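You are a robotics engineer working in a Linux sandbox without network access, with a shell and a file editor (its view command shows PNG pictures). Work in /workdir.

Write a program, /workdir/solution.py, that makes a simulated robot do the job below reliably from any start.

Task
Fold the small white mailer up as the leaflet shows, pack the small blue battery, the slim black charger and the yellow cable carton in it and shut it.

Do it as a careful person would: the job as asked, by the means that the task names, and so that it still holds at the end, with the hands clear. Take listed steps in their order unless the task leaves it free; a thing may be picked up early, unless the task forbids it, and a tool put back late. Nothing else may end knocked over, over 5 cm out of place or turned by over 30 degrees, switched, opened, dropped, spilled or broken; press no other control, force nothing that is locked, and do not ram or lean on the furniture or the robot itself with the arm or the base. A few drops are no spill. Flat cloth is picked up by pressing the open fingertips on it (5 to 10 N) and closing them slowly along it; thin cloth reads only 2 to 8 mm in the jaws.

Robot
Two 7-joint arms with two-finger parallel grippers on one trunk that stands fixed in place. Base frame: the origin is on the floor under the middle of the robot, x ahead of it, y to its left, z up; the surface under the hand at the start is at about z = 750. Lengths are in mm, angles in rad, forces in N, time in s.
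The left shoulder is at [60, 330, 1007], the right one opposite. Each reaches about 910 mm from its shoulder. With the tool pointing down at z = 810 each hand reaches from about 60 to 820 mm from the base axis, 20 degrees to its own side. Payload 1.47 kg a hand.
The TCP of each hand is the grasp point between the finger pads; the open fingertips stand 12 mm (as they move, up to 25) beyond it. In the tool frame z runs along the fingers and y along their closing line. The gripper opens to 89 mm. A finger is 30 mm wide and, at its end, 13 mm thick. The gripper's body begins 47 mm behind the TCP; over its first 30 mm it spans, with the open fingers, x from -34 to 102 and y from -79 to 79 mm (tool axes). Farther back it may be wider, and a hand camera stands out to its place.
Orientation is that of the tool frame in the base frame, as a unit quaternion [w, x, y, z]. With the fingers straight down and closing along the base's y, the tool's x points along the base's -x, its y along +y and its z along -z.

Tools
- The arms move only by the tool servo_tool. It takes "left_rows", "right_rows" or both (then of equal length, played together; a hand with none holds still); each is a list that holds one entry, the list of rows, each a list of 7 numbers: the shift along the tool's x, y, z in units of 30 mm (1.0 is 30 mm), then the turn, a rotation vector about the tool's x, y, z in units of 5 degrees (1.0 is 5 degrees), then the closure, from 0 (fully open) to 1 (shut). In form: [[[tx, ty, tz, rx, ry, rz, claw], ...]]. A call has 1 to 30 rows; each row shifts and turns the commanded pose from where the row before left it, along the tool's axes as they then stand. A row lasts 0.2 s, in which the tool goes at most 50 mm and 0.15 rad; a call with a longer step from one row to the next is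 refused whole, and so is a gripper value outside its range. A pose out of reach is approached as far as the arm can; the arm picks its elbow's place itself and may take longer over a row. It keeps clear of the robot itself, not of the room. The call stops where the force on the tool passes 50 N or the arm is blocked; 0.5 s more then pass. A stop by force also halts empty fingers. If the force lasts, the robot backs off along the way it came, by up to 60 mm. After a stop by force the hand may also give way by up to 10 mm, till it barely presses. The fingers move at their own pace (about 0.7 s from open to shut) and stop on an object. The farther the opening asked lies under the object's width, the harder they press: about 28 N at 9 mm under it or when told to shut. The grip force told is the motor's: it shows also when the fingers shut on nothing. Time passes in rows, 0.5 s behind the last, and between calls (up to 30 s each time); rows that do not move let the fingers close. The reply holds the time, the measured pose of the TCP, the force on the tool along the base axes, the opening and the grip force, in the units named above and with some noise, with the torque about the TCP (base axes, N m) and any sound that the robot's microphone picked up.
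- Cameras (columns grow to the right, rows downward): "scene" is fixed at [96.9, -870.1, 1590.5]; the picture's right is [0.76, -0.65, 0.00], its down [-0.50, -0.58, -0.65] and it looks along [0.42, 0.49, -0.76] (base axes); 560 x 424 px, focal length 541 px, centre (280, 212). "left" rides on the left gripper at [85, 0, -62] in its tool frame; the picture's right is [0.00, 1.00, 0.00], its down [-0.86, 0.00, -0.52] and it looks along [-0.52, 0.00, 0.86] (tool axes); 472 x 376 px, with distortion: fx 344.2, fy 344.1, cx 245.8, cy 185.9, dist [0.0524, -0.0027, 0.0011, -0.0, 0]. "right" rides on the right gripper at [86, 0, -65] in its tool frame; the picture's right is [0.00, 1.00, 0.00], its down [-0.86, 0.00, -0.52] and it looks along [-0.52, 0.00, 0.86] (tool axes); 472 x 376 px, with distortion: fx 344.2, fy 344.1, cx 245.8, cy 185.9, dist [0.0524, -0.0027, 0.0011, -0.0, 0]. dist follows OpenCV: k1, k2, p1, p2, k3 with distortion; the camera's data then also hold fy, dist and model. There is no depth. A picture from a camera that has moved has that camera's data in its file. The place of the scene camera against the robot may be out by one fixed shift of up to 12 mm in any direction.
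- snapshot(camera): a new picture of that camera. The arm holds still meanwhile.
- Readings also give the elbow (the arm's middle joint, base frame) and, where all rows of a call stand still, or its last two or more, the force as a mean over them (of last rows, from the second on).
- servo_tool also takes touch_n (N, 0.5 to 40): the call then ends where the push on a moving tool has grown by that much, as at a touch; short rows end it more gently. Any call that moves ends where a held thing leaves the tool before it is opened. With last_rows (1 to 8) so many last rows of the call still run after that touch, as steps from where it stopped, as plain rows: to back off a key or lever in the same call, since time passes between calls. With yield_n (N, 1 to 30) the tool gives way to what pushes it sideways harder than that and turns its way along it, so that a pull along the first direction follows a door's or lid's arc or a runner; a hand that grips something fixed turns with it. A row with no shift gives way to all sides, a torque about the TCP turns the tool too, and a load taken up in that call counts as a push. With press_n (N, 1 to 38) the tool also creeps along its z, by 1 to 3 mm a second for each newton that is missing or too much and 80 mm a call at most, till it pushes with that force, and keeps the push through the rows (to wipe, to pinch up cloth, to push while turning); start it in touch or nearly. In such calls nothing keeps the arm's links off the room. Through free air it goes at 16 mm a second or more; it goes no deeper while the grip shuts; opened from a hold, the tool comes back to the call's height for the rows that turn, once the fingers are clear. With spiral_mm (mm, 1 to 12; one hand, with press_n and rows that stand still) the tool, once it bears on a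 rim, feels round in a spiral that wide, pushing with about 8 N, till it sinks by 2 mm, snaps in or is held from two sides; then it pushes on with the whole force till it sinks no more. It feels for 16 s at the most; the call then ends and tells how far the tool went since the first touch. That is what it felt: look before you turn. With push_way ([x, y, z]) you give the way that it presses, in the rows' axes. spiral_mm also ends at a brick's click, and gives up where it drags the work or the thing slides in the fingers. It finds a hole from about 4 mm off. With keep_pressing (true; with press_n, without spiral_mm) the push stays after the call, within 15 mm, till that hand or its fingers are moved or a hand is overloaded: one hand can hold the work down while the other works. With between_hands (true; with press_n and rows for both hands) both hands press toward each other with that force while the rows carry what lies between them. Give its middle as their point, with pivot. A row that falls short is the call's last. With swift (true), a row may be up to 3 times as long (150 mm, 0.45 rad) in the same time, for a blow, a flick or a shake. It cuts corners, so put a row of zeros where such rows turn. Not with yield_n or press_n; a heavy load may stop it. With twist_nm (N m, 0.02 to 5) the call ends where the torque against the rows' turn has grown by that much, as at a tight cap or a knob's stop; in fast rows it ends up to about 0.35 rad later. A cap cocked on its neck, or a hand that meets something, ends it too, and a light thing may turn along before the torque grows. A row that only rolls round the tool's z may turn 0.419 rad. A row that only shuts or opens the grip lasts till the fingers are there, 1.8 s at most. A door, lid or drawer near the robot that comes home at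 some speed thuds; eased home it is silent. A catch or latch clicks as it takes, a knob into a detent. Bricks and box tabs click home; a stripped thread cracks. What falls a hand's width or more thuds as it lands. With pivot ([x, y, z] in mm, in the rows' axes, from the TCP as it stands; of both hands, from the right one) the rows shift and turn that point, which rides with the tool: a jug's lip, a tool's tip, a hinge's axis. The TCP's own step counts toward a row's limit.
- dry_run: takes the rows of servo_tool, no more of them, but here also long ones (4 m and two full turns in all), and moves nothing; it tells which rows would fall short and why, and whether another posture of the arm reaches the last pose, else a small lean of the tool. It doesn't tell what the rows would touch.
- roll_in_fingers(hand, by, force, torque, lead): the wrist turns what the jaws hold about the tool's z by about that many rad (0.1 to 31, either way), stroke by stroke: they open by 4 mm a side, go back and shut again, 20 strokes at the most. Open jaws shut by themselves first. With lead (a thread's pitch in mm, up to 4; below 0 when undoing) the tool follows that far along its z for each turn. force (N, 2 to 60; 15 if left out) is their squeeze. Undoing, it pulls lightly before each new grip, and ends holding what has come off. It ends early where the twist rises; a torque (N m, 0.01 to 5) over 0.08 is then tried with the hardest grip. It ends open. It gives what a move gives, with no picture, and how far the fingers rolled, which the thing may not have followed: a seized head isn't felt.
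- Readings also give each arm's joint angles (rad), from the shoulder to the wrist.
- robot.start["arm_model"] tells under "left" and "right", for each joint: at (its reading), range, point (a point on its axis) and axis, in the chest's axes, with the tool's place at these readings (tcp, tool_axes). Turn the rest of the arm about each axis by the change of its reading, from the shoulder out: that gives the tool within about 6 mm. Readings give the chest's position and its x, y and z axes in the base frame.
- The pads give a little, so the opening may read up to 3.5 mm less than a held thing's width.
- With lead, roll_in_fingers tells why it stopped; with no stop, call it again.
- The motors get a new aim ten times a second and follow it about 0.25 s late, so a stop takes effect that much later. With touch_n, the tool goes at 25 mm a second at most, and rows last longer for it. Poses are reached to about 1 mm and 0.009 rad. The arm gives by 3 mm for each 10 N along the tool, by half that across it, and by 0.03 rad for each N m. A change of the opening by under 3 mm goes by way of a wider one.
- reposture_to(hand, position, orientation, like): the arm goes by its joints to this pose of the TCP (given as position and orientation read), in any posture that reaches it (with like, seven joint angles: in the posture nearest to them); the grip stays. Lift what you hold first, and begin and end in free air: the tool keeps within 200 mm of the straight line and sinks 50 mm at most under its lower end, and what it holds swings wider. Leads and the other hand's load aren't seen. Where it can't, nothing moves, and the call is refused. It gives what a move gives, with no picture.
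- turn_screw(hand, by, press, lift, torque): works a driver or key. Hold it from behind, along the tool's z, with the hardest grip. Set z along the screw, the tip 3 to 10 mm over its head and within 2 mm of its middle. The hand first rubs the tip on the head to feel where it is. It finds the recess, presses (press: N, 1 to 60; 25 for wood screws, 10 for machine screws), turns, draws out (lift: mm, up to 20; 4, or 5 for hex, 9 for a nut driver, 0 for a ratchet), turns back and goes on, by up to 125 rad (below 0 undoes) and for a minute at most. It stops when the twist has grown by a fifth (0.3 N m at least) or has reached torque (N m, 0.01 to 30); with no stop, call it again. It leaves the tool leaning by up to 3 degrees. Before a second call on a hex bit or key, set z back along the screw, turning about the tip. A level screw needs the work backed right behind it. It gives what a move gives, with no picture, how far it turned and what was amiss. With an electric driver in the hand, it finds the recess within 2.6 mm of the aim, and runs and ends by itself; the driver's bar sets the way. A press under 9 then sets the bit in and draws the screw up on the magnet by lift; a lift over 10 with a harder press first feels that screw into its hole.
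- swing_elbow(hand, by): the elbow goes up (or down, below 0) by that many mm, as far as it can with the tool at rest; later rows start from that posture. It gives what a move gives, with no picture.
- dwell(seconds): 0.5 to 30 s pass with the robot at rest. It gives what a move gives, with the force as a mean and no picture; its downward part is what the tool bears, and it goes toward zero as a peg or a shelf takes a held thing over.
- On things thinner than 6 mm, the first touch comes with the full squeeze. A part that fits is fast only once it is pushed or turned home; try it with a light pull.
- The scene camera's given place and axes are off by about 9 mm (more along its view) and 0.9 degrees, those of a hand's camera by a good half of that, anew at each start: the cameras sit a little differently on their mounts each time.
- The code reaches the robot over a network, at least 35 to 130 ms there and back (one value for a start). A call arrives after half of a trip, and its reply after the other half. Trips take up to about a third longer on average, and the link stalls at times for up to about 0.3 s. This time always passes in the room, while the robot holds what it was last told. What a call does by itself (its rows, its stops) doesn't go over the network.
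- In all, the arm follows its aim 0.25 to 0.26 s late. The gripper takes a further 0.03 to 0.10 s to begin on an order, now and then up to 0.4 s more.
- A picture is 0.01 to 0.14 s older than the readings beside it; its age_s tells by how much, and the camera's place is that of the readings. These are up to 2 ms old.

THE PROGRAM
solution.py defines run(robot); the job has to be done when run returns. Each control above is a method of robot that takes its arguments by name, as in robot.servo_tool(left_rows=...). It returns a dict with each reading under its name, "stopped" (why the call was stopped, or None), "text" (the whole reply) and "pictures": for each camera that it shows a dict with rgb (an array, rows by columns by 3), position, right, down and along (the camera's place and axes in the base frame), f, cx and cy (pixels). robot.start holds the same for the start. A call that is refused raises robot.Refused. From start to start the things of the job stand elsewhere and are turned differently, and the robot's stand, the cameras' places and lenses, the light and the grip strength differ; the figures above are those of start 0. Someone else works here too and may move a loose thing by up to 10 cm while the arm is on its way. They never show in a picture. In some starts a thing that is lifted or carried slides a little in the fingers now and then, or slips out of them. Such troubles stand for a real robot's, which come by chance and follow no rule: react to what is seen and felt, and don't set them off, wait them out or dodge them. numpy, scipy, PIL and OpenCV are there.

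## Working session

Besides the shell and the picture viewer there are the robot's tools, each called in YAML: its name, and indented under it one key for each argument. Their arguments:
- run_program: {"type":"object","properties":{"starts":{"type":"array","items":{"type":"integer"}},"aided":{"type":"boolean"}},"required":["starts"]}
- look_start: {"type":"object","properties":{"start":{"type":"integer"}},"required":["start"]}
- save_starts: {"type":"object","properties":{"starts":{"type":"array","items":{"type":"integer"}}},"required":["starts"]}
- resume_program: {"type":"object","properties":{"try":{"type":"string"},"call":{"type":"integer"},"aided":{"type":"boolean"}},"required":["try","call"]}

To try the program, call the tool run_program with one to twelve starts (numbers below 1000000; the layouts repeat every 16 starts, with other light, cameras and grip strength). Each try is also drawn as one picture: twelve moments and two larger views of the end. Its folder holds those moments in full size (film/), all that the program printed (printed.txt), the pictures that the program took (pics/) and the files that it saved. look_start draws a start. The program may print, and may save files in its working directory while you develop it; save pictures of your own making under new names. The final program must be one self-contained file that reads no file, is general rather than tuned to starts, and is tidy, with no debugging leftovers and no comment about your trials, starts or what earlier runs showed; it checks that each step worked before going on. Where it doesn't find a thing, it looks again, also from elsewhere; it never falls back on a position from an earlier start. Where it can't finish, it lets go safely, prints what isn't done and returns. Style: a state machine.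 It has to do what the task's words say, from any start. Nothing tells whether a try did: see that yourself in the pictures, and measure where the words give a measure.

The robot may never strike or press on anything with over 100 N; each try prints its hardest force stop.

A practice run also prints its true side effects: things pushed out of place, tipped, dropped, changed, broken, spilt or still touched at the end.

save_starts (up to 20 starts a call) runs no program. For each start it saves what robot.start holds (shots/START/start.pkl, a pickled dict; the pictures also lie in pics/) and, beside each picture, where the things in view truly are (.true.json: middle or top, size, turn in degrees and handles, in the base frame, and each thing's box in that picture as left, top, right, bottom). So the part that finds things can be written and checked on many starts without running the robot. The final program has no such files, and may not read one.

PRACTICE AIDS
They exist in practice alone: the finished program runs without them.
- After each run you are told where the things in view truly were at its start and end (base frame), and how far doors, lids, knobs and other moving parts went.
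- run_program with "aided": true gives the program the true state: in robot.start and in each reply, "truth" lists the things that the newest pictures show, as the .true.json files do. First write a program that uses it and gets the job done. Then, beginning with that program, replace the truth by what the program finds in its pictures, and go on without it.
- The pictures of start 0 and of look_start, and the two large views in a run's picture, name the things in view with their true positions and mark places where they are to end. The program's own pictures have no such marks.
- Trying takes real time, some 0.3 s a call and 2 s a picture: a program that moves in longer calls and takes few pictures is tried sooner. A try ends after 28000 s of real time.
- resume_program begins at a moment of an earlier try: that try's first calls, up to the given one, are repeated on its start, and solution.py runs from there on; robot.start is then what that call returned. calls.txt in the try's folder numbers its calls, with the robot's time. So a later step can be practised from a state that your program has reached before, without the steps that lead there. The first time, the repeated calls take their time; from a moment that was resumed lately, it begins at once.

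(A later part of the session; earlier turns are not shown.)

```bash
cd /workdir && wc -l dev/c_job.py && sed -n 1,420p dev/c_job.py
```

```text
901 dev/c_job.py


# ---------------------------------------------------------------- the job

# Fingers astride the front wall: on which half, where along it and how low, the camera's azimuth,
# and how far the hand leans outwards and forwards.
Stance = namedtuple('Stance', 'side u z camera out tilt')
# How the flat blank is tackled: the hand that lifts and on which half, the azimuth that the other
# hand leans to, the lifting hand's camera azimuth and lean forwards and outwards, and its camera's
# azimuth for the pinch.
Plan = namedtuple('Plan', 'worker side azimuth lift pinch')
LIFTS = (90, 18, 0), (90, 18, 15), (270, 18, 0), (270, 6, 0), (270, 6, 15)
Hold = namedtuple('Hold', 'hand stance anchor')

SQUARE = -90.                        # the mailer's yaw with the lid away from the robot
OVER_LID = 245.
ON_FLOOR, ON_BACK_WALL = (-8., 24.), (-45., 84.)   # where the holding hand presses


def jaws(stance, width, up=0., v=0., rows=1):
    tilt = rot(X, stance.tilt)
    point = vec(0, -CREASE, up) + tilt @ vec(stance.u, v, stance.z)
    return mirrored(tip_at(point, tilt @ grip(stance.camera, 0, stance.out), width, rows), stance.side)


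def holding(spot, azimuth, z):
    """Shut fingers that lean away from the other hand, with their lowest edge over a spot."""
    return corner((*spot, z), grip(azimuth, azimuth, 25), -Z)


def on_front_wall(lift, angle, radius):
    """Shut fingers against the outside of the front wall."""
    def wall(radius):
        return vec(np.interp(angle, (21, 90), (24, 50)), -CREASE, CARD / 2) + rot(X, -angle) @ vec(0, -radius, -CARD / 2)

    camera, forwards, outwards = lift
    R = rot(Y, outwards) @ grip(camera, 270, forwards)
    point = wall(radius) if angle > 72 else wall(WALL) + R[:, 2] * min(WALL - radius, wall(WALL)[2] - 12)
    return corner(point, R, Y)


def behind_panel(R, hinge, azimuth, back, radius, clear=0.):
    """Shut fingers against the outside of an upright panel that points from `hinge` towards `azimuth`."""
    normal = flat(azimuth + 90 * back)
    half = TIP[0] * abs(R[:, 0] @ normal) + TIP[1] * abs(R[:, 1] @ normal)
    return tip_at(vec(*hinge) + radius * flat(azimuth) + (CARD / 2 + half + clear) * normal, R)


def from_the_side(azimuth, lean=69., roll=0.):
    """A nearly level hand with its camera up."""
    return grip(180 + azimuth + roll, azimuth, lean)


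def behind_front_ear(angle, out=0., clear=0.):
    R = from_the_side(np.interp(angle, (60, 140), (20, -3)), 65, np.interp(angle, (60, 140), (0, -14)))
    hinge = 84.7 + out, -CREASE - np.interp(angle, (160, 174), (0, 2.5)), 26
    return behind_panel(R, hinge, angle, -1, np.interp(angle, (110, 160), (32, 24)), clear)


def behind_back_ear(angle, out=0., clear=0.):
    R, give = from_the_side(np.interp(angle, (30, 90), (-22, -10))), np.interp(angle, (110, 150, 174), (0, 7, 12))
    hinge = 84.7 + out, CREASE + give, np.interp(angle, (30, 90), (30, 26))
    return behind_panel(R, hinge, -angle, 1, np.interp(angle, (50, 90), (38, 33)), clear)


def behind_wing(angle, out=0., clear=0.):
    R, v = from_the_side(np.interp(angle, (30, 90), (-22, -10))), np.interp(angle, (0, 70, 110, 150, 174), (56, 50, 54, 62, 68))
    return behind_panel(R, (77.3 + out, v, 100), -angle, 1, 36, clear)


def on_lid(lid, flap, along, outside=0.):
    """A point of the lid (along < 0) or of the flap, counted from their crease."""
    return vec(0, 55, 64) + rot(X, lid) @ (LID * Z) + rot(X, lid + flap * (along > 0)) @ vec(0, outside, along)


def gap(one, other):
    """The free space between two arms, each given by its elbow, its last two joints and its tool."""
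    one, other = (np.linspace(arm[:2], arm[1:3], 6).reshape(-1, 3) for arm in (one, other))
    return np.linalg.norm(one[:, None] - other, axis=2).min() - 115


def tightness(*margins):
    return sum(max(0, 40 - margin) ** 2 for margin in margins)


def clearance(p, R, width, obstacles):
    """How far a hand keeps from some cuboids, each a frame and two corners."""
    balls = np.array([(0, side * y, z, radius) for side in (-1, 1) for y, z, radius in (
        (width / 2 + 3, 10, 12), (width / 2 + 16, -28, 13), (62, -60, 17), (62, -85, 16))]
        + [(0, 0, -85, 42), (-38, 0, -105, 22), (0, 0, -150, 48), (0, 0, -215, 48), (85, 0, -68, 21), (65, 0, -112, 18)])
    centres = p + balls[:, :3] @ R.T
    return min((np.linalg.norm(frame.local(centres) - np.clip(frame.local(centres), low, high), axis=1) - balls[:, 3]).min()
               for frame, low, high in obstacles)


class Job:
    """The steps of the job.  Each raises Trouble if it did not work, and can then be begun again."""

    def __init__(self, robot):
        self.robot = robot
        self.hands = Hands(robot)
        self.eyes = Eyes(robot)
        self.angles = {}     # the creases as they are believed to stand
        self.edge = None     # the x of the table's front edge
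        self.home = None     # the place near that edge where the mailer is worked on
        self.held = None     # the hand on the front wall
        self.loose = {}      # where the things lie that are not packed yet
        self.packed = {}     # where the others lie in the mailer
        self.fence = {}      # the y up to which the table beside a thing is sure to be free
        self.lost = False    # whether the mailer has to be searched for

    # ------------------------------------------------------------ small moves

    def own(self, hand, *ways, **options):
        """Plays ways that are written for the right hand."""
        return self.hands.move(hand, *(mirrored(way, SIDE[hand]) for way in ways), **options)

    def travel(self, ways):
        self.hands.travel({hand: [mirrored(way, SIDE[hand]) for way in path] for hand, path in ways.items()})

    def within(self, frame, way):
        """A way that is given in another frame."""
        own = self.hands.frame
        return way._replace(p=own.local(frame.world(way.p)), R=own.axes.T @ frame.axes @ way.R)

    def ease(self, hand, frame, way):
        return self.hands.arm[hand].ease(frame.world(way.p), frame.axes @ way.R)

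    def land(self, hand, way, force, above=8., below=8.):
        """Comes down until the fingers touch, which they should do at `way`, and presses."""
        self.hands.move(hand, moved(way, 0, 0, above))
        if not self.hands.move(hand, moved(way, 0, 0, -below), step=2, touch_n=2.5):
            raise Trouble('there was nothing under the fingers')
        self.hands.press(hand, force)

    def withdraw(self):
        """Lets go of the mailer and takes both hands up."""
        self.release()
        hands = self.hands
        for hand in HANDS:
            way = hands.unloaded(hand, rows=2)
            if hands.tip(hand)[2] < 200:
                if hands.width(hand) > 1:
                    way = slow(way._replace(claw=claw_for(min(hands.width(hand) + 16, FULL_OPENING))), 4)
                back = drawn_back(slow(way, 1), 70)
                hands.move(hand, way, back, moved(back, 0, 0, max(0., 150 - back.p[2])))

    # ------------------------------------------------------------ looking

    def look(self, *hands):
        """Finds the mailer anew.  Returns the pictures, and how far it has moved in mm."""
        views, before = [self.eyes.view(hand) for hand in hands], self.hands.frame
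        place, angles, share = self.eyes.fit(views, before, self.angles)
        if share < 0.8:
            place, angles, share = max((place, angles, share), self.eyes.find_mailer(views, self.angles, before),
                                       key=lambda found: found[2])
        self.hands.seen(place, angles, share, before); self.hands.keep('look', views, frame=tuple(before), angles=self.angles, held=bool(self.held)) #D
        place, share = self.hands.cheat('small white mailer', place, share) #D
        if self.hands.truth: angles = {**self.angles, **{k: self.hands.truth['small white mailer ' + n]['now'] for k, n in (('back', 'back wall'), ('lid', 'lid')) if self.angles.get('back') and 'small white mailer ' + n in self.hands.truth}} #D
        if share < 0.55:
            self.lost = True
            raise Trouble('the mailer is not where it was')
        shift = before.local(place.origin)
        if self.held:   # the fingers tell the rest better than the camera does
            if abs(shift[1]) > 10 or abs(wrap(place.yaw - before.yaw)) > 8:
                raise Trouble('the mailer has slid in the fingers')
            place = Frame(*before.world(shift * X)[:2], before.yaw)
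            self.held = self.held._replace(anchor=self.held.anchor - shift * X)
        self.hands.frame, self.angles = place, angles
        return views, norm(shift) + 1.5 * abs(wrap(place.yaw - before.yaw))

    def views_from(self, poses):
        """Pictures from poses in the base frame."""
        self.hands.travel({hand: [self.within(BASE, way)] for hand, way in poses.items()})
        return [self.eyes.view(hand) for hand in poses]

    def survey(self):
        """Looks over the table from above, finds the mailer and the table's edge, and calibrates the cameras."""
        first = self.edge is None
        views = [self.eyes.view(hand, self.robot.start) for hand in HANDS] if first else []
        for count, (x, y, z, camera, lean) in enumerate(
                ((360, 130, 400, 180, 12), (480, 220, 330, 120, 0), (520, 110, 380, 180, 18), (400, 250, 400, 150, 0))):
            views += self.views_from({hand: tip_at((x, -side * y, z), grip(180 + side * (180 - camera), 0, lean), FULL_OPENING)
                                      for hand, side in SIDE.items()})
            if not count:
                continue
            place, angles, share = self.eyes.find_mailer(views[-4:], self.angles)
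            if first:
                place, angles, share = self.eyes.fit(views, place, angles, calibrate=True)
                self.edge = self.eyes.table_edge(views, 0.)
            self.hands.keep('survey', views, frame=tuple(place), angles=self.angles) #D
            if self.hands.truth and first: self.edge = min(self.edge or 999, place.x - 130) #D
            self.hands.seen(place, angles, share, place); log('edge', self.edge, {h: np.round(m, 1).tolist() for h, m in self.eyes.mount.items()}) #D
            if share > 0.6 and self.edge:
                self.hands.frame, self.angles, self.lost = place, angles, False
                self.home = self.home or Frame(max(self.edge + 70, 350.), np.clip(place.y - 20, -45, 90), SQUARE)
                return
            views = views[-2:]
        self.edge = None if first else self.edge
        raise Trouble('the mailer is not to be seen')

    def check_folded(self, views, *names):
        for name in names:
            if self.hands.truth: log('  stands', max(self.eyes.stands_out(view, self.hands.frame, self.angles, name) for view in views)); continue #D
            if max(self.eyes.stands_out(view, self.hands.frame, self.angles, name) for view in views) > 0.5:
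                self.angles[name] = 0.
                raise Trouble(f'the {name} still stands out')

    # ------------------------------------------------------------ holding the front wall

    def pinch(self, hand, stance):
        closing = ((42, -8), (30, -7), (20, -6), (12, -4), (6, -1.5), (0, 0), (0, 0), (0, 0), (0, 0))
        self.hands.move(hand, jaws(stance, 42, 100 - stance.z, -8), jaws(stance, 42, 76 - stance.z, -8))
        if self.hands.move(hand, jaws(stance, 42, 52 - stance.z, -8), step=5, touch_n=5):
            raise Trouble('the fingers met the top of the front wall')
        self.hands.move(hand, *(jaws(stance, width, 0, v) for width, v in closing))
        self.held = Hold(hand, stance, vec(self.hands.tip(hand)[0], -CREASE - stance.z * sind(stance.tilt), 0))
        self.angles['front'] = 90. - stance.tilt
        self.hands.say('pinched', [hand], fw=90 - stance.tilt) #D
        self.check_hold()

    def check_hold(self):
        if not 1.2 < self.hands.width(self.held.hand) < 6:
            raise Trouble('the front wall is not in the fingers')

    def follow(self):
        """Moves the mailer's frame along with the fingers that hold it."""
        frame = self.hands.frame
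        x, y, _ = frame.world(self.hands.tip(self.held.hand) - self.held.anchor)
        self.hands.frame = Frame(x, y, frame.yaw)

    def release(self):
        if not self.held:
            return
        self.follow()
        (hand, stance, _), self.held = self.held, None
        up = self.hands.tip(hand)[2] - stance.z + 1
        opening = ((8, -2), (16, -5), (28, -7), (42, -8), (42, -8))
        self.hands.move(hand, jaws(stance, 0, up, rows=2), *(jaws(stance, width, up, v) for width, v in opening),
                        jaws(stance, 42, 100 - stance.z, -8))
        self.angles['front'] = 86. if self.angles.get('left outer') else 76.
        self.hands.say('released', [hand]) #D

    def hold(self, hand, low):
        """The hand clamps the front wall, brings the mailer before the other hand and holds it down.

        A `low` hold reaches to the floor and has its camera outwards, clear of a hand over the side wall.
        """
        hands, worker = self.hands, OTHER[hand]
        stance = Stance(SIDE[hand], 50, 8.5, 0, 7, 4) if low else Stance(SIDE[hand], 40, 30, 180, 0, 5)
        inward, outward = viewing((60, -10, 20), grip(175, 0, 35), 290), viewing((50, -20, 20), grip(350, 0, 7), 320)
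        if not self.held or self.held[:2] != (hand, stance):
            self.release()
            self.travel({worker: self.by_way_of_side(worker, tip_at((190, -30, 180), grip(175, 0, 15))),
                         hand: self.by_way_of_side(hand, outward if low else inward)})
            self.look(hand)
            self.pinch(hand, stance)
        place, frame = self.home, hands.frame
        if norm(place.origin - frame.origin) > 15 or abs(wrap(place.yaw - frame.yaw)) > 6:
            way = hands.unloaded(hand, 8 * Z, rows=2)
            hands.move(hand, way, self.within(place, way), self.within(place, moved(way, 0, 0, -8)), step=30, turn=0.06)
            hands.frame = place
            self.check_hold()
        hands.press(hand, 14)
        self.follow()
        self.travel({worker: [inward]})
        hands.say('held') #D
        self.look(worker)

    def by_way_of_side(self, hand, way):
        """A path that does any large roll beside the mailer."""
        up = mirrored(self.hands.risen(hand, 150), SIDE[hand])
        camera, goal = lean_and_camera(up.R)[1], lean_and_camera(way.R)[1]
        if abs(wrap(goal - camera)) < 50:
            return [up, way]
        return [up, tip_at((160, -30, 175), grip(camera)), tip_at((170, -20, 175), grip(goal)), way]

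    # ------------------------------------------------------------ front and back wall

    def carry_path(self):
        """The places on the way to the work place: the blank is turned near the table's edge, where there is room."""
        start, goal = self.hands.frame, self.home
        turn = wrap(goal.yaw - start.yaw)
        if abs(turn) < 45:
            return [Frame(*(vec(*start) + t * vec(goal.x - start.x, goal.y - start.y, turn))) for t in (0, 0.5, 1)]
        return [start] + [Frame(max(goal.x, 400.), goal.y + math.copysign(20, turn), start.yaw + t * turn)
                          for t in np.linspace(0, 1, 2 + int(abs(turn) / 18))] + [goal]

    def plan(self):
        """Shares out the work on the flat blank so that the arms keep clear of their limits and of each other."""
        frame, options = self.hands.frame, []

        def trial(hand, side, *ways):
            tried = [self.ease(hand, frame, mirrored(way, side)) for way in ways]
            return min(ease for ease, _ in tried), [arm for _, arm in tried]

        for worker, side in itertools.product(HANDS, (-1, 1)):
            holds = {azimuth: trial(OTHER[worker], side, holding(ON_FLOOR, azimuth, 0), holding(ON_BACK_WALL, azimuth, 0))
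                     for azimuth in (95, 110, 130, 150)}
            lifts = {lift: trial(worker, side, corner((22, -118, 0), grip(lift[0]), Y), on_front_wall(lift, 21, 48),
                                 on_front_wall(lift, 140, 55)) for lift in LIFTS}
            for pinch in (0, 180):
                way = jaws(Stance(1, 50, 7, pinch, 0, 0), 0)
                pinching = trial(worker, side, way, moved(way, 0, 43, 83))
                carrying = min(self.ease(worker, place, mirrored(self.aloft(way), side))[0] for place in self.carry_path())
                for (azimuth, hold), (lift, lifting) in itertools.product(holds.items(), lifts.items()):
                    margins = (hold[0], lifting[0], pinching[0], carrying, gap(hold[1][1], pinching[1][1]),
                               min(gap(hold[1][0], arm) for arm in lifting[1]))
                    unusual = 2 * (side != SIDE[worker]) + LIFTS.index(lift) + abs(azimuth - 110) / 20
                    options.append((tightness(*margins) + 100 * unusual, Plan(worker, side, azimuth, lift, pinch)))
                    self.dbg = getattr(self, 'dbg', {}); self.dbg[options[-1]] = np.round(margins) #D
        log('plan', min(options)[1], self.dbg[min(options)]) #D
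        return min(options)[1]

    @staticmethod
    def aloft(way):
        """The pinching hand's pose for carrying, tipped so that the blank does not droop."""
        return moved(turned(way, vec(0, -CREASE, 0), rot(X, 16)), 0, 0, 48)

    def over_blank(self, plan, spot, target, camera):
        """Takes one hand over the spot that it is to hold, and the other to where it sees the target best."""
        hands, holder, frame = self.hands, OTHER[plan.worker], self.hands.frame
        hold = mirrored(holding(spot, plan.azimuth, 25), plan.side)
        above = hands.in_reach(holder, drawn_back(hold, 110))
        arms = [self.ease(holder, frame, way)[1] for way in (hold, above)]

        def cost(way):
            ease, arm = self.ease(plan.worker, frame, way)
            return tightness(ease, *(gap(arm, other) - 20 for other in arms)) + 5000 * (1 + (way.R @ GAZE)[2])

        views = [hands.in_reach(plan.worker, mirrored(viewing(target, grip(camera, *lean), 300), plan.side))
                 for lean in [(0, 0)] + [(azimuth, 20) for azimuth in range(camera + 90, camera + 271, 45)]]
        hands.travel({holder: [above], plan.worker: [min(views, key=cost)]})

    def approach_blank(self, plan, spot, target):
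        """One hand presses the blank down at a spot, and the other looks whether it is still there."""
        hands, holder = self.hands, OTHER[plan.worker]
        self.over_blank(plan, spot, target, plan.lift[0])
        self.look(plan.worker)
        hands.move(holder, mirrored(holding(spot, plan.azimuth, 30), plan.side))
        self.land(holder, mirrored(holding(spot, plan.azimuth, CARD), plan.side), 30, above=14)
        hands.say('held') #D
        if self.look(plan.worker)[1] > 12:
            raise Trouble('the blank has been moved')

    def lever(self, plan):
        """Pushes on the front wall's edge and lifts it by friction.  Returns the angle that it reached."""
        hands, worker, holder, push = self.hands, plan.worker, OTHER[plan.worker], 14.
        way = mirrored(corner((22, -CREASE - WALL - 4, 0), grip(plan.lift[0]), Y), plan.side)
        hands.move(worker, moved(way, 0, -4, 45), moved(way, 0, 0, 18), moved(way, 0, 0, 5), slow(moved(way, 0, 0, -0.6), 2))
        for _ in range(8):
            height = hands.tip(worker)[2]
            lift = 0.7 if hands.force(worker)[2] > 2.5 else 0.3 - height if height > 0.5 else 0.
            hands.go({worker: [hands.aim(worker, (0, 3.5, lift), rows=2)],
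                      holder: [hands.bearing(holder, vec(0, 3 - 0.4 * hands.force(worker)[1], 32))]})
            hands.say('push') #D
            if hands.mock: return 50. #D
            if -hands.force(worker)[1] > 0.7 * push:
                break
        else:
            return 0.
        start, angle = hands.tip(worker), 0.
        for count in range(14):
            out, further = rot(X, -angle) @ -Y, rot(X, -angle - min(4 + 3.5 * count, 12, 52 - angle)) @ -Y
            shift = (WALL - push / 1.6) * (further - out) - out * np.clip((push - hands.force(worker) @ out) / 2, -3, 4)
            hands.move(worker, hands.aim(worker, shift, rows=3))
            hands.say('up', [worker]) #D
            if hands.force(worker) @ out < push / 4:
                break
            _, forward, up = hands.tip(worker) - start
            angle = heading((WALL - forward, up))
            if angle > 48:
                break
        return angle

    def fold_front_wall(self):
        hands, plan = self.hands, self.plan()
        worker, holder = plan.worker, OTHER[plan.worker]
        self.approach_blank(plan, ON_FLOOR, (10, -70, 0))
        if self.angles.get('front', 0.) < 15:
            angle = self.lever(plan)
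            self.angles['front'] = max(0., 0.585 * (angle - 14))
            hands.move(worker, hands.aim(worker, (0, -25, 12), rows=2))
            if angle < 38:
                raise Trouble('the front wall slipped off the fingers')
        path = [mirrored(on_front_wall(plan.lift, angle, np.interp(angle, (72, 130), (46, 55))), plan.side)
                for angle in np.linspace(21, 130, 14)]
        hands.move(worker, moved(path[0], 0, -12, 30), moved(path[0], 0, -12, 0))
        hands.say('behind', fw=21) #D
        hands.move(worker, *path)
        hands.say('over', fw=130) #D
        for down in (12, 6, 5, 5):
            hands.move(worker, hands.aim(worker, (0, 1, -down), rows=3))
            hands.say('down', fw=146) #D
            if hands.force(worker)[2] > 19:
                break
        pressed = hands.force(worker)[2]
        hands.move(worker, slow(path[-1], 2), path[-4], path[-7], path[-9], moved(path[-9], 0, -10, 42))
        hands.move(holder, hands.unloaded(holder, 3 * Z, rows=4), drawn_back(hands.unloaded(holder, 20 * Z), 60))
        hands.say('rest', fw=80) #D
        if pressed < 5 and not hands.mock:
            raise Trouble('the front wall was not under the fingers')
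        self.angles['front'] = 74.

    def take_blank(self, plan):
        stance = Stance(plan.side, 50, 7, plan.pinch, 0, 0)
        if not self.held:
            self.over_blank(plan, ON_BACK_WALL, (20, -10, 10), plan.pinch)
            self.look(plan.worker)
            self.pinch(plan.worker, stance)

    def break_back_crease(self):
        """Lifts the floor by the front wall while the back wall is held down, so that the lid will stand off the table."""
        hands, plan = self.hands, self.plan()
        worker, holder = plan.worker, OTHER[plan.worker]
        self.take_blank(plan)
        hands.move(holder, mirrored(holding(ON_BACK_WALL, plan.azimuth, 25), plan.side))
        self.land(holder, mirrored(holding(ON_BACK_WALL, plan.azimuth, CARD), plan.side), 25)
        way = hands.aim(worker)
        arc = {angle: moved(way, 0, 2 * CREASE * (1 - cosd(angle)), 2 * CREASE * sind(angle)) for angle in range(55)}
```

```bash
cd /workdir && sed -n 421,900p dev/c_job.py
```

```text
        hands.move(worker, *(arc[angle] for angle in (5, 11, 17, 23, 29, 35, 42, 48, 54, 54)))
        hands.say('reverse') #D
        self.check_hold()
        hands.move(worker, *(arc[angle] for angle in (45, 36, 28, 20)))
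        hands.go({holder: [hands.aim(holder, 20 * Z, rows=3), hands.in_reach(holder, drawn_back(hands.aim(holder, 60 * Z), 100))],
                  worker: [slow(arc[20], 3), slow(arc[0], 2)]})
        hands.say('let go', bw=19) #D
        self.angles['back'] = 19.

    def carry(self):
        """Carries the blank by its front wall to where both hands reach all of it."""
        hands = self.hands
        if not self.held:
            self.take_blank(self.plan())
        worker, path = self.held.hand, self.carry_path()
        aside = mirrored(tip_at((260, 30, 230), grip(10)), SIDE[OTHER[worker]])
        hands.travel({OTHER[worker]: [hands.risen(OTHER[worker], 200), self.within(self.home, aside)]})
        way = hands.aim(worker)
        hands.move(worker, slow(self.within(path[0], self.aloft(way)), 4))
        hands.say('lifted', [worker]) #D
        for place in path[1:]:
            hands.move(worker, self.within(place, self.aloft(way)), step=25, turn=0.08)
            self.check_hold()
        hands.move(worker, slow(self.within(path[-1], way), 5))
        hands.frame = path[-1]
        hands.say('carried', [worker]) #D
        self.release()
        self.angles['tipped'] = 15.

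    def fold_back_wall(self):
        """The left hand lifts the lid by its end and folds the back wall over while the right holds the blank down."""
        hands = self.hands
        hold = holding((170, 0), 0, CARD)

        def at(angle, radius, back=0.):
            def wall(radius):
                return vec(-10, CREASE + back, CARD / 2) + rot(X, angle) @ vec(0, radius, -CARD / 2)
            R = rot(X, np.interp(angle, (22, 70), (12, 0))) @ grip(90, 0, 15)
            return corner(wall(radius) if angle > 90 else wall(217) - (217 - radius) * Z, R, -Y)

        self.travel({RIGHT: self.by_way_of_side(RIGHT, drawn_back(hold, 150)),
                     LEFT: self.by_way_of_side(LEFT, viewing((0, 40, 10), grip(10, 0, 0), 340))})
        self.look(LEFT)
        if norm(hands.frame.origin - self.home.origin) > 35 or abs(wrap(hands.frame.yaw - SQUARE)) > 12:
            raise Trouble('the blank is not at the work place', back_to='carry the blank')
        hands.move(RIGHT, moved(hold, 0, 0, 25))
        self.land(RIGHT, hold, 28)
        self.angles['tipped'] = 0.
        if self.look(LEFT)[1] > 12:
            raise Trouble('the blank has been moved')
        if self.angles['back'] < 11:
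            raise Trouble('the lid lies on the table', back_to='break the back crease')
        start = self.angles['back'] + 3
        first = at(start, 190, 22)
        self.travel({LEFT: [moved(first, 0, 0, 120)]})
        self.own(LEFT, first)
        hands.say('behind') #D
        up = [at(angle, 190) for angle in np.linspace(start, 118, 17)]
        down = [at(*point) for point in ((124, 175), (128, 150), (131, 125), (132, 100), (132, 78), (132, 55))]
        self.own(LEFT, *up)
        hands.say('118', bw=118) #D
        self.own(LEFT, *down)
        hands.say('132', bw=132) #D
        for angle in (143, 150, 156, 161, 165, 169, 173, 177):
            self.own(LEFT, slow(at(angle, 56), 3))
            _, v, z = hands.tip(LEFT)
            hands.say('down', bw=150) #D
            if hands.force(LEFT)[2] > 27 or heading((CREASE - v + TIP[0], z - 5)) < 23:
                break
        self.own(LEFT, slow(down[-1], 2), *down[-2::-1], up[-1])
        hands.say('118', bw=118) #D
        self.own(LEFT, *(at(angle, 190) for angle in (108, 98, 88, 78, 70)), at(70, 245), tip_at((100, 70, 250), grip(110)))
        hands.move(RIGHT, hands.unloaded(RIGHT, 3 * Z, rows=4), drawn_back(hands.unloaded(RIGHT, 20 * Z), 100))
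        hands.say('rest', bw=80) #D
        self.angles.update({'back': 80., 'left back ear': -15., 'right back ear': -15.})

    # ------------------------------------------------------------ ears, wings and sides

    def swing_in(self, hand, at, start=0):
        """Folds an upright panel right round against its wall, from where it springs back to square."""
        self.own(hand, at(start, clear=27), *(at(angle) for angle in (*range(start, 160, 12), 160, 165, 170, 174)))
        self.hands.say('round') #D
        self.own(hand, *(at(angle) for angle in (155, 135, 115, 95, 85)), at(85, out=48))
        self.hands.say('rest') #D

    def fold_ears(self, hand):
        self.hold(OTHER[hand], low=hand == LEFT)
        for name, at in (('front', behind_front_ear), ('back', behind_back_ear)):
            if self.angles.get(f'{hand} {name} ear', 0.) < 60:
                start = at(0, 34, 30)
                above = [tip_at((165, -30, 110), start.R)] if self.hands.tip(hand)[2] > 100 else []
                self.travel({hand: above + [start]})
                self.swing_in(hand, at)
                self.angles[f'{hand} {name} ear'] = 88.
                self.hands.say('ear', [], **{hand[0] + name[0] + 'e': 88}) #D
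                self.follow()
        self.angles['back'] = 65.
        self.own(hand, behind_front_ear(48, 30, 20))
        self.swing_in(hand, behind_front_ear, 48)   # the hand may have brushed it out again

    def raise_side(self, hand):
        """Tips the mailer to get a finger under the side's end, and lifts the side upright."""
        hands, holder, R = self.hands, OTHER[hand], from_the_side(-10, 56)

        def at(u, z):
            return mirrored(corner((u, -18, z), R, Z), SIDE[hand])

        def under(angle):
            return at(*(vec(88.2, CARD / 2, 0) + np.interp(angle, (30, 80), (112, 106)) * flat(angle) + CARD / 2 * flat(angle - 90))[:2])

        down = hands.unloaded(holder, rows=4)
        up = turned(down, vec(88 * SIDE[holder], 0, -2), rot(Y, 10 * SIDE[holder]))
        hands.go({hand: [at(190, 70), at(245, 55), at(245, 30)], holder: [down, moved(up, 0, 0, 1)]})
        hands.say('aloft') #D
        hands.move(hand, at(198, 30))
        hands.go({hand: [under(angle) for angle in (17, 20, 23, 26, 29)], holder: [slow(down, 5)]})
        hands.say('lifted', **{hand[0] + 'ow': 25}) #D
        hands.move(holder, hands.bearing(holder, 14 * Z))
        self.follow()
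        hands.move(hand, *(under(angle) for angle in (36, 44, 52, 60, 69, 77, 86, 94)))
        hands.say('raised', **{hand[0] + 'ow': 88}) #D

    def roll_over(self, hand):
        """The inner finger rolls the side over the ears while the outer one catches the outer wall; then they squeeze."""
        def at(u, z, lean, width=0., rows=1, camera=None):
            """The edge of the inner pad is at u and z."""
            R = grip(camera or np.interp(lean, (8, 24), (270, 252)), 0, lean)
            return tip_at(vec(u, -12, z) + R[:, 1] * math.copysign(width / 2, R[0, 1]), R, width, rows)

        self.own(hand, at(97, 99, 30, camera=175), at(99, 99, 12, camera=200), at(97, 99, 12, camera=255))
        self.hands.say('turned') #D
        self.own(hand, at(84, 99, 16), at(72, 96, 21), at(62, 89, 24), *(at(57, 83, 24, width) for width in (0, 12, 25, 38, 48, 48)))
        self.hands.say('opened', **{hand[0] + 'wt': 60}) #D
        self.own(hand, *(at(*point, 48, 2) for point in ((51, 75, 23), (48, 66.5, 19), (45, 56, 13), (43, 45, 8))))
        self.hands.say('over', **{hand[0] + 'wt': 90, hand[0] + 'iw': 30}) #D
        self.own(hand, *(at(90.5 - width, z, lean, width, 2) for width, z, lean in ((45, 33, 4), (43, 21, 0), (41, 9, 0))))
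        self.hands.say('low', **{hand[0] + 'iw': 60}) #D
        self.own(hand, *(at(min(90.5 - width, SIDE_WALL - width / 2), z, 0, width) for width, z in (
            (34, 8), (27, 8), (20, 8), (13, 9), (6, 10), (0, 11), (0, 12), (0, 12), (0, 12))))
        self.hands.say('squeezed', **{hand[0] + 'iw': 90}) #D
        squeezed, (u, v, z) = self.hands.width(hand), self.hands.tip(hand)
        self.own(hand, *(tip_at((abs(u) - max(0, width - 26) / 2, v, z + up), grip(270), width)
                         for width, up in ((14, 1), (26, 1), (30, 1), (30, 1), (30, 30), (30, 72))))
        if not 6.5 < squeezed < 13 and not self.hands.mock:
            raise Trouble('the side wall was not in the fingers')

    def seat_tab(self, hand):
        """Presses on top of the side wall, so that its tab clicks into the floor's slot."""
        hands, way = self.hands, tip_at((SIDE_WALL, -8, RIM), grip(270))
        self.own(hand, slow(moved(way, 0, 0, 24), 2), slow(moved(way, 0, 0, 4), 2))
        for _ in range(6):
            hands.move(hand, hands.aim(hand, -4 * Z, rows=2))
            hands.say('press') #D
            if hands.mock: break #D
            if hands.force(hand)[2] > 11:
                break
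        height = hands.tip(hand)[2]
        hands.move(hand, hands.aim(hand, 70 * Z, rows=3))
        if abs(height - RIM) > 4:
            raise Trouble('the side wall does not stand')

    def fold_side(self, hand):
        hands = self.hands
        self.hold(OTHER[hand], low=True)
        self.check_folded(self.look(hand)[0], f'{hand} front ear', f'{hand} back ear')
        R = from_the_side(-22)
        if self.angles['back'] < 83 or hand == LEFT:
            # The side only rolls over a back wall that stands upright; a push on the wing stands it up.
            self.travel({hand: [tip_at((165, 30, 115), R)]})
            self.own(hand, *(tip_at((u, v, 105), R, rows=rows) for u, v, rows in (
                (160, 125, 1), (112, 125, 1), (112, 95, 1), (112, 75, 1), (112, 55, 2), (112, 68, 2), (112, 90, 1), (170, 90, 1))))
            hands.say('stood', bw=86) #D
            self.angles['back'] = 86.
        hands.heard = ''
        self.raise_side(hand)
        self.roll_over(hand)
        self.seat_tab(hand)
        if 'click' not in hands.heard and not hands.mock:
            raise Trouble('the tab did not click')
        self.angles.update({'front': 86., f'{hand} outer': 90., f'{hand} top': 90., f'{hand} inner': 90.})

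    def fold_wing(self, hand):
        R = from_the_side(-10)
        self.hold(OTHER[hand], low=False)
        self.travel({hand: [tip_at((170, -10, 125), R), behind_wing(0, 50, 28)]})
        self.swing_in(hand, behind_wing)
        self.angles[f'{hand} wing'] = 90.
        self.hands.say('wing', **{hand[0] + 'lw': 90}) #D
        self.travel({hand: [tip_at((150, 0, 170), R), viewing((60, 20, 60), grip(175, 0, 35), 290)]})
        self.check_folded(self.look(hand)[0], f'{hand} wing')

    # ------------------------------------------------------------ packing

    def obstacles(self, thing):
        """The mailer, the other things, and whatever may stand beyond the things on the right and at the back."""
        frame, far = self.hands.frame, 2000.
        return [(frame, (-90, -60, 0), (90, 60, RIM)), (frame, (-132, 45, 0), (132, 90, 160)), (frame, (-78, 45, 0), (78, 95, 222)),
                (BASE, (self.edge + 455, -far, 0), (far, far, 130)), (BASE, (self.edge + 200, -far, 0), (far, self.fence[thing], 270))] \
            + [(place, (-other.width / 2, -other.length / 2, 0), (other.width / 2, other.length / 2, other.height))
               for other, place in self.loose.items() if other is not thing]

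    def room(self, hand, thing, place, way):
        """The least margin of a hand that comes straight down to a thing."""
        obstacles, margins = self.obstacles(thing), []
        for up in (0, OVER_LID / 2, OVER_LID):
            p, R = place.world(way.p + up * Z), place.axes @ way.R
            margins.append(clearance(p, R, FULL_OPENING * (1 - way.claw), obstacles))
        if min(margins) > -10:
            margins += [self.ease(hand, place, moved(way, 0, 0, up))[0] for up in (0, OVER_LID)]
        return min(margins)

    def best_grasp(self, hand, thing, place):
        """The margin and the pose of the better grasp across a thing's width."""
        ways = [tip_at((0, 0, thing.height - 10), grip(camera, camera, 10), thing.width + 24) for camera in (90, 270)]
        return max(((self.room(hand, thing, place, way), way) for way in ways), key=lambda option: option[0])

    def park(self, *hands):
        """Takes hands to their own sides, higher than the lid."""
        self.travel({hand: [mirrored(self.hands.risen(hand, 150), SIDE[hand]), tip_at((220, 10, OVER_LID), grip(250))] for hand in hands})

    def seek_things(self):
        """Finds the things that are not packed yet."""
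        self.park(*HANDS)
        x = self.hands.frame.x + 130
        for shift, y, lean in ((0, 170, 0), (-60, 260, 10), (40, 110, 15), (-150, 200, 20)):
            views = self.views_from({hand: tip_at((x + shift, self.hands.frame.y - side * y, 300), grip(180 - 15 * side, 0, lean)) for hand, side in SIDE.items()})
            self.loose = {}
            for thing in (BATTERY, CHARGER, CARTON):
                if thing not in self.packed:
                    score, place = max(self.eyes.find_thing([view], thing, (self.edge + 230, view.eye[1]), 300) for view in views)
                    self.hands.saw(thing, score, place); self.hands.keep('seek', views, frame=tuple(self.hands.frame), edge=self.edge); place, score = self.hands.cheat(thing.name, place, score + .06, 180) #D
                    if score > 0.5:
                        self.loose[thing] = place
                        self.fence.setdefault(thing, min(place.y - 40, self.hands.frame.y - 250))
            if len(self.loose) + len(self.packed) == 3:
                break

    def look_closer(self, hand, thing):
        """Finds a thing anew from just above it."""
        before = self.loose[thing]
        views = [self.eyes.view(hand)]
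        score, place = self.eyes.find_thing(views, thing, before, 45)
        self.hands.saw(thing, score, place); self.hands.keep('closer', views, frame=tuple(before), thing=thing.name); place, score = self.hands.cheat(thing.name, place, score + .1, 180) #D
        place = place._replace(yaw=before.yaw + wrap(2 * (place.yaw - before.yaw)) / 2)
        if score < 0.45 or norm(place.origin - before.origin) > 20 or abs(place.yaw - before.yaw) > 20:
            raise Trouble(f'the {thing.name} is not where it was')
        self.loose[thing] = place
        return place

    def drag_clear(self, hand, thing):
        """Presses on top of a thing that is too far off or hemmed in, and drags it to where it can be grasped."""
        hands, start, goals = self.hands, self.loose[thing], []
        obstacles = self.obstacles(thing)
        for distance, azimuth in itertools.product((45, 85, 125, 165), range(60, 301, 20)):
            path = start.origin + np.linspace(0.25, 1, 4)[:, None] * distance * flat(azimuth)
            gap = min(np.linalg.norm(frame.local(path) - np.clip(frame.local(path), low, high), axis=1).min()
                      for frame, low, high in obstacles)
            goal = Frame(*path[-1, :2], start.yaw)
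            margin = min(gap - thing.length / 2, 15)
            if margin > -10:
                goals.append((min(margin, self.best_grasp(hand, thing, goal)[0]) - distance / 20, goal))
        if not goals:
            raise Trouble(f'the {thing.name} is hemmed in')
        goal = max(goals)[1]
        ways = [corner((0, 0, thing.height), grip(azimuth + flip, azimuth, lean), -Z)
                for azimuth in range(0, 360, 30) for lean, flip in ((15, 0), (25, 0), (35, 180))]
        way = max(ways, key=lambda way: min(self.room(hand, thing, place, way) for place in (start, goal)))
        log('drag', thing.name, np.round(start), np.round(goal), max(goals)[0], [round(self.room(hand, thing, place, way)) for place in (start, goal)]) #D
        hands.travel({hand: [self.within(start, moved(way, 0, 0, up)) for up in (OVER_LID, 110)]})
        self.land(hand, self.within(self.look_closer(hand, thing), way), 8, above=12)
        shift = (goal.origin - self.loose[thing].origin) @ hands.frame.axes
        hands.move(hand, hands.aim(hand, shift), step=8)
        hands.say('dragged', [hand]) #D
        hands.move(hand, hands.aim(hand, 15 * Z, rows=2), hands.aim(hand, OVER_LID * Z))
        self.loose[thing] = goal._replace(yaw=self.loose[thing].yaw)

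    def check_grasp(self, hand, thing):
        if abs(self.hands.width(hand) - thing.width + 1) > 4 and not self.hands.mock:
            raise Trouble(f'the {thing.name} is not in the fingers')

    def pick(self, hand, thing):
        hands = self.hands
        if self.best_grasp(hand, thing, self.loose[thing])[0] < 5:
            self.drag_clear(hand, thing)
        margin, way = self.best_grasp(hand, thing, self.loose[thing])
        log('grasp', thing.name, round(margin), round(heading((self.loose[thing].axes @ way.R)[:, 0]))) #D
        if margin < -5:
            raise Trouble(f'there is no room to grasp the {thing.name}')
        hands.travel({hand: [self.within(self.loose[thing], moved(way, 0, 0, up)) for up in (OVER_LID, 110)]})
        way = self.within(self.look_closer(hand, thing), way)
        hands.move(hand, moved(way, 0, 0, 22))
        if hands.move(hand, way, step=5, touch_n=4):
            raise Trouble(f'the fingers met the top of the {thing.name}')
        shut = tip_at(way.p + way.R[:, 2] * tip_length(way.claw), way.R, thing.width)._replace(claw=1.)
        hands.move(hand, slow(shut, 3), slow(shut, 2))
        hands.say('gripped', [hand]) #D
        self.check_grasp(hand, thing)
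        hands.move(hand, slow(moved(shut, 0, 0, 40), 2), moved(shut, 0, 0, OVER_LID))
        self.check_grasp(hand, thing)

    def look_inside(self, hand):
        """Looks straight down into the mailer."""
        way = viewing((0, 35, 10), grip(270, 90, 20), 360)
        self.hands.travel({hand: [way._replace(claw=self.hands.claw[hand])]})
        return self.look(hand)[0]

    def put(self, hand, thing, u, push):
        """Sets the held thing down in the mailer at `u`, and pushes it on to one side."""
        hands, R = self.hands, grip(270, 270, 10)

        def at(u, z, width, rows=1):
            return tip_at((u, 3, z), R, width, rows)

        def held(z):
            return at(u, z, thing.width)._replace(claw=1.)

        self.look_inside(hand)
        self.check_grasp(hand, thing)
        low = thing.height - 10 + CARD if push else CHARGER.height + CARD + 4.5   # between the others the fingers stay above them
        hands.move(hand, moved(held(OVER_LID), 0, -25, 0), held(130), held(90))
        hands.move(hand, held(low), step=5, touch_n=4)
        hands.say('down', [hand]) #D
        if hands.tip(hand)[2] > low + 4:
            self.set_aside(hand, thing)
            raise Trouble(f'something is in the way of the {thing.name}')
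        ways = [at(u, low, thing.width + 8, 4), at(u, 30, thing.width + 8, 2)]
        if push:
            inner, last = u - push * (thing.width / 2 + 19), push * (71 - thing.width - 13)
            ways += [at(inner, 30, 0, 3), at(inner, 12, 0, 2), at(last, 12, 0, 6), at(last - 6 * push, 14, 0)]
        hands.move(hand, *ways, drawn_back(slow(ways[-1], 2), 90), moved(drawn_back(ways[-1], 90), 0, -10, OVER_LID - 100))

    def set_aside(self, hand, thing):
        """Takes the held thing out of the mailer and lays it on the table beside it."""
        hands = self.hands
        way = tip_at((190 * SIDE[hand], -5, 0), grip(270, 270, 10), thing.width)._replace(claw=1.)
        hands.move(hand, hands.aim(hand, (130 - hands.tip(hand)[2]) * Z), moved(way, 0, 0, 130), moved(way, 0, 0, 35))
        hands.move(hand, moved(way, 0, 0, 4), step=5, touch_n=3)

    def pack(self, thing, u, push):
        self.release()
        if thing not in self.loose:
            self.seek_things()
        if thing not in self.loose:
            raise Trouble(f'the {thing.name} is not to be seen')
        hand = LEFT if self.loose[thing].y > self.hands.frame.y else RIGHT
        self.park(OTHER[hand])
        self.pick(hand, thing)
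        if not push:
            u = sum(place.x - math.copysign(other.width / 2, place.x) for other, place in self.packed.items()) / 2
        self.put(hand, thing, u, push)
        frame = self.hands.frame
        score, place = self.eyes.find_thing(self.look_inside(hand), thing, frame, 70, packed=True)
        self.hands.saw(thing, score, place); place, score = self.hands.cheat(thing.name, place, score + .1, 180) #D
        del self.loose[thing]
        if score < 0.45:
            raise Trouble(f'the {thing.name} is not in the mailer')
        self.packed[thing] = Frame(*self.hands.frame.local(place.origin)[:2], wrap(2 * (place.yaw - self.hands.frame.yaw)) / 2)
        log('packed', np.round(self.packed[thing])) #D

    # ------------------------------------------------------------ the lid

    def lean_on_wall(self):
        """The right hand holds the mailer down by the top of its side wall, clear of the lid."""
        if self.hands.mock and self.angles.get('flap'): return #D
        if self.hands.force(RIGHT)[2] > 10:
            return
        self.hold(LEFT, low=False)
        way = corner((85.5, 0, RIM), grip(175, -5, 82), -Z)
        self.travel({RIGHT: [moved(way, 50, 0, 70)]})
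        self.own(RIGHT, moved(way, 30, 0, 22), moved(way, 0, 0, 10), slow(way, 2))
        self.hands.press(RIGHT, 22)
        self.hands.say('leaning') #D
        if abs(self.hands.tip(RIGHT)[2] - RIM - TIP[0]) > 5 and not self.hands.mock:
            raise Trouble('the side wall is not under the fingers')
        self.release()

    def fold_flap(self):
        """The left hand pinches the flap from its side and rolls it over."""
        def at(flap, width=0., u=46):
            return tip_at(on_lid(0, flap, 33) + vec(u, 1, 0), rot(X, flap) @ grip(0, 0, 90), width)

        self.lean_on_wall()
        self.travel({LEFT: [tip_at((150, -30, 170), grip(180, 0, 30)), tip_at((190, 20, 200), grip(90, 0, 45)), at(0, 50, 150), at(0, 50, 100)]})
        self.own(LEFT, at(0, 50), *(at(0, width) for width in (30, 15, 0, 0, 0)))
        self.hands.say('pinched') #D
        if not 1.2 < self.hands.width(LEFT) < 6 and not self.hands.mock:
            raise Trouble('the flap is not in the fingers')
        self.own(LEFT, *(at(flap) for flap in np.linspace(7, 92, 12)))
        self.hands.say('flap', tf=90) #D
        self.own(LEFT, *(at(flap) for flap in np.linspace(85, 48, 6)), at(48, 12), at(48, 24), at(48, 24), at(48, 24, 110))
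        self.hands.say('let go', tf=45) #D
        self.angles['flap'] = 45.

    def shut_lid(self):
        """Open fingers astride the crease fold the flap under and steer it in behind the front wall; then they press."""
        hands = self.hands

        def astride(lid, flap):
            front, rear = on_lid(lid, flap, 35, CARD / 2), on_lid(lid, flap, -34, 3.5)
            tilt, width = rot(X, max(-30., heading((rear - front)[1:]))), min(56., norm(rear - front))
            return tip_at(front + tilt @ Y * width / 2 - 6 * X, tilt @ grip(180), width, 2)

        def on_top(lid, tilt, width=0., back=34., rows=2):
            """The rear finger is on the lid."""
            return tip_at(on_lid(lid, 0, -back, CARD / 2) - rot(X, tilt) @ Y * width / 2 - 6 * X, rot(X, tilt) @ grip(180), width, rows)

        self.lean_on_wall()
        first = slow(astride(0, 46), 1)
        self.travel({LEFT: [moved(first, 130, 0, 45), moved(first, 0, 0, 45), moved(first, 0, 0, 12)]})
        hands.say('above') #D
        self.own(LEFT, *(astride(*angles) for angles in ((2, 50), (8, 60), (13, 75), (16, 90), (20, 104), (30, 109))))
        hands.say('under', l=25, tf=110) #D
        self.own(LEFT, *(astride(*angles) for angles in ((42, 110), (52, 110), (57, 110), (61, 110), (66, 108))))
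        hands.say('steered', l=64) #D
        self.own(LEFT, on_top(69, 15, 48), on_top(72, 0, 52), on_top(73, -20, 50), *(on_top(73, -22, width, rows=1) for width in (35, 18, 0, 0)))
        hands.say('on top', l=72, tf=100) #D
        for lid in (78, 84, 88, 92, 95, 98, 101):
            self.own(LEFT, on_top(lid, min(0, lid - 92), back=26))
            hands.say(f'lid {lid}', l=min(lid, 90), tf=90) #D
            if hands.force(LEFT)[2] > 12:
                break
        height = hands.tip(LEFT)[2]
        hands.move(LEFT, hands.aim(LEFT, 12 * Z, rows=4), hands.aim(LEFT, 70 * Z, rows=3))
        hands.move(RIGHT, hands.aim(RIGHT, 25 * Z, rows=3), hands.aim(RIGHT, (60, 0, 70), rows=2))
        hands.say('free') #D
        if height > RIM + 4:
            raise Trouble('the lid does not go down')
        self.angles.update(back=90., lid=90., flap=90.)
        self.travel({LEFT: [viewing((0, 0, RIM), grip(175, 0, 25), 300)], RIGHT: [tip_at((220, 0, 180), grip(175, 0, 30))]})
        self.look(LEFT)
        hands.say('end') #D
        if self.angles['back'] + self.angles['lid'] < 172:
            raise Trouble('the lid has sprung open')


STEPS = (
    ('find the mailer', Job.survey),
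    ('fold the front wall', Job.fold_front_wall),
    ('break the back crease', Job.break_back_crease),
    ('carry the blank', Job.carry),
    ('fold the back wall', Job.fold_back_wall),
    ('fold the right ears', Job.fold_ears, RIGHT),
    ('fold the left ears', Job.fold_ears, LEFT),
    ('fold the left side', Job.fold_side, LEFT),
    ('fold the right side', Job.fold_side, RIGHT),
    ('pack the charger', Job.pack, CHARGER, -17., -1),
    ('pack the cable carton', Job.pack, CARTON, 15., 1),
    ('pack the battery', Job.pack, BATTERY, 0., 0),
    ('fold the left wing', Job.fold_wing, LEFT),
    ('fold the right wing', Job.fold_wing, RIGHT),
    ('fold the flap', Job.fold_flap),
    ('shut the lid', Job.shut_lid))
TRIES = 3


def run(robot):
    job, names = Job(robot), [step[0] for step in STEPS]
    state, failures = 0, dict.fromkeys(names, 0)
    while state < len(STEPS):
        name, step, *arguments = STEPS[state]
        log('==', name, 'cpu %.0f' % time.process_time()) #D
        if name == STOP: return #D
        try:
            if job.lost:
                job.survey()
            step(job, *arguments)
            state += 1
        except (Trouble, robot.Refused) as trouble:
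            print(f'Trouble in "{name}": {trouble}')
            log('TROUBLE', trouble); job.hands.say('trouble') #D
            failures[name] += 1
            job.loose = {}
            try:
                job.withdraw()
            except (Trouble, robot.Refused):
                failures[name] = TRIES
            if failures[name] >= TRIES:
                print('Not done: ' + ', '.join(names[state:]))
                return
            state = names.index(getattr(trouble, 'back_to', None) or name)
```

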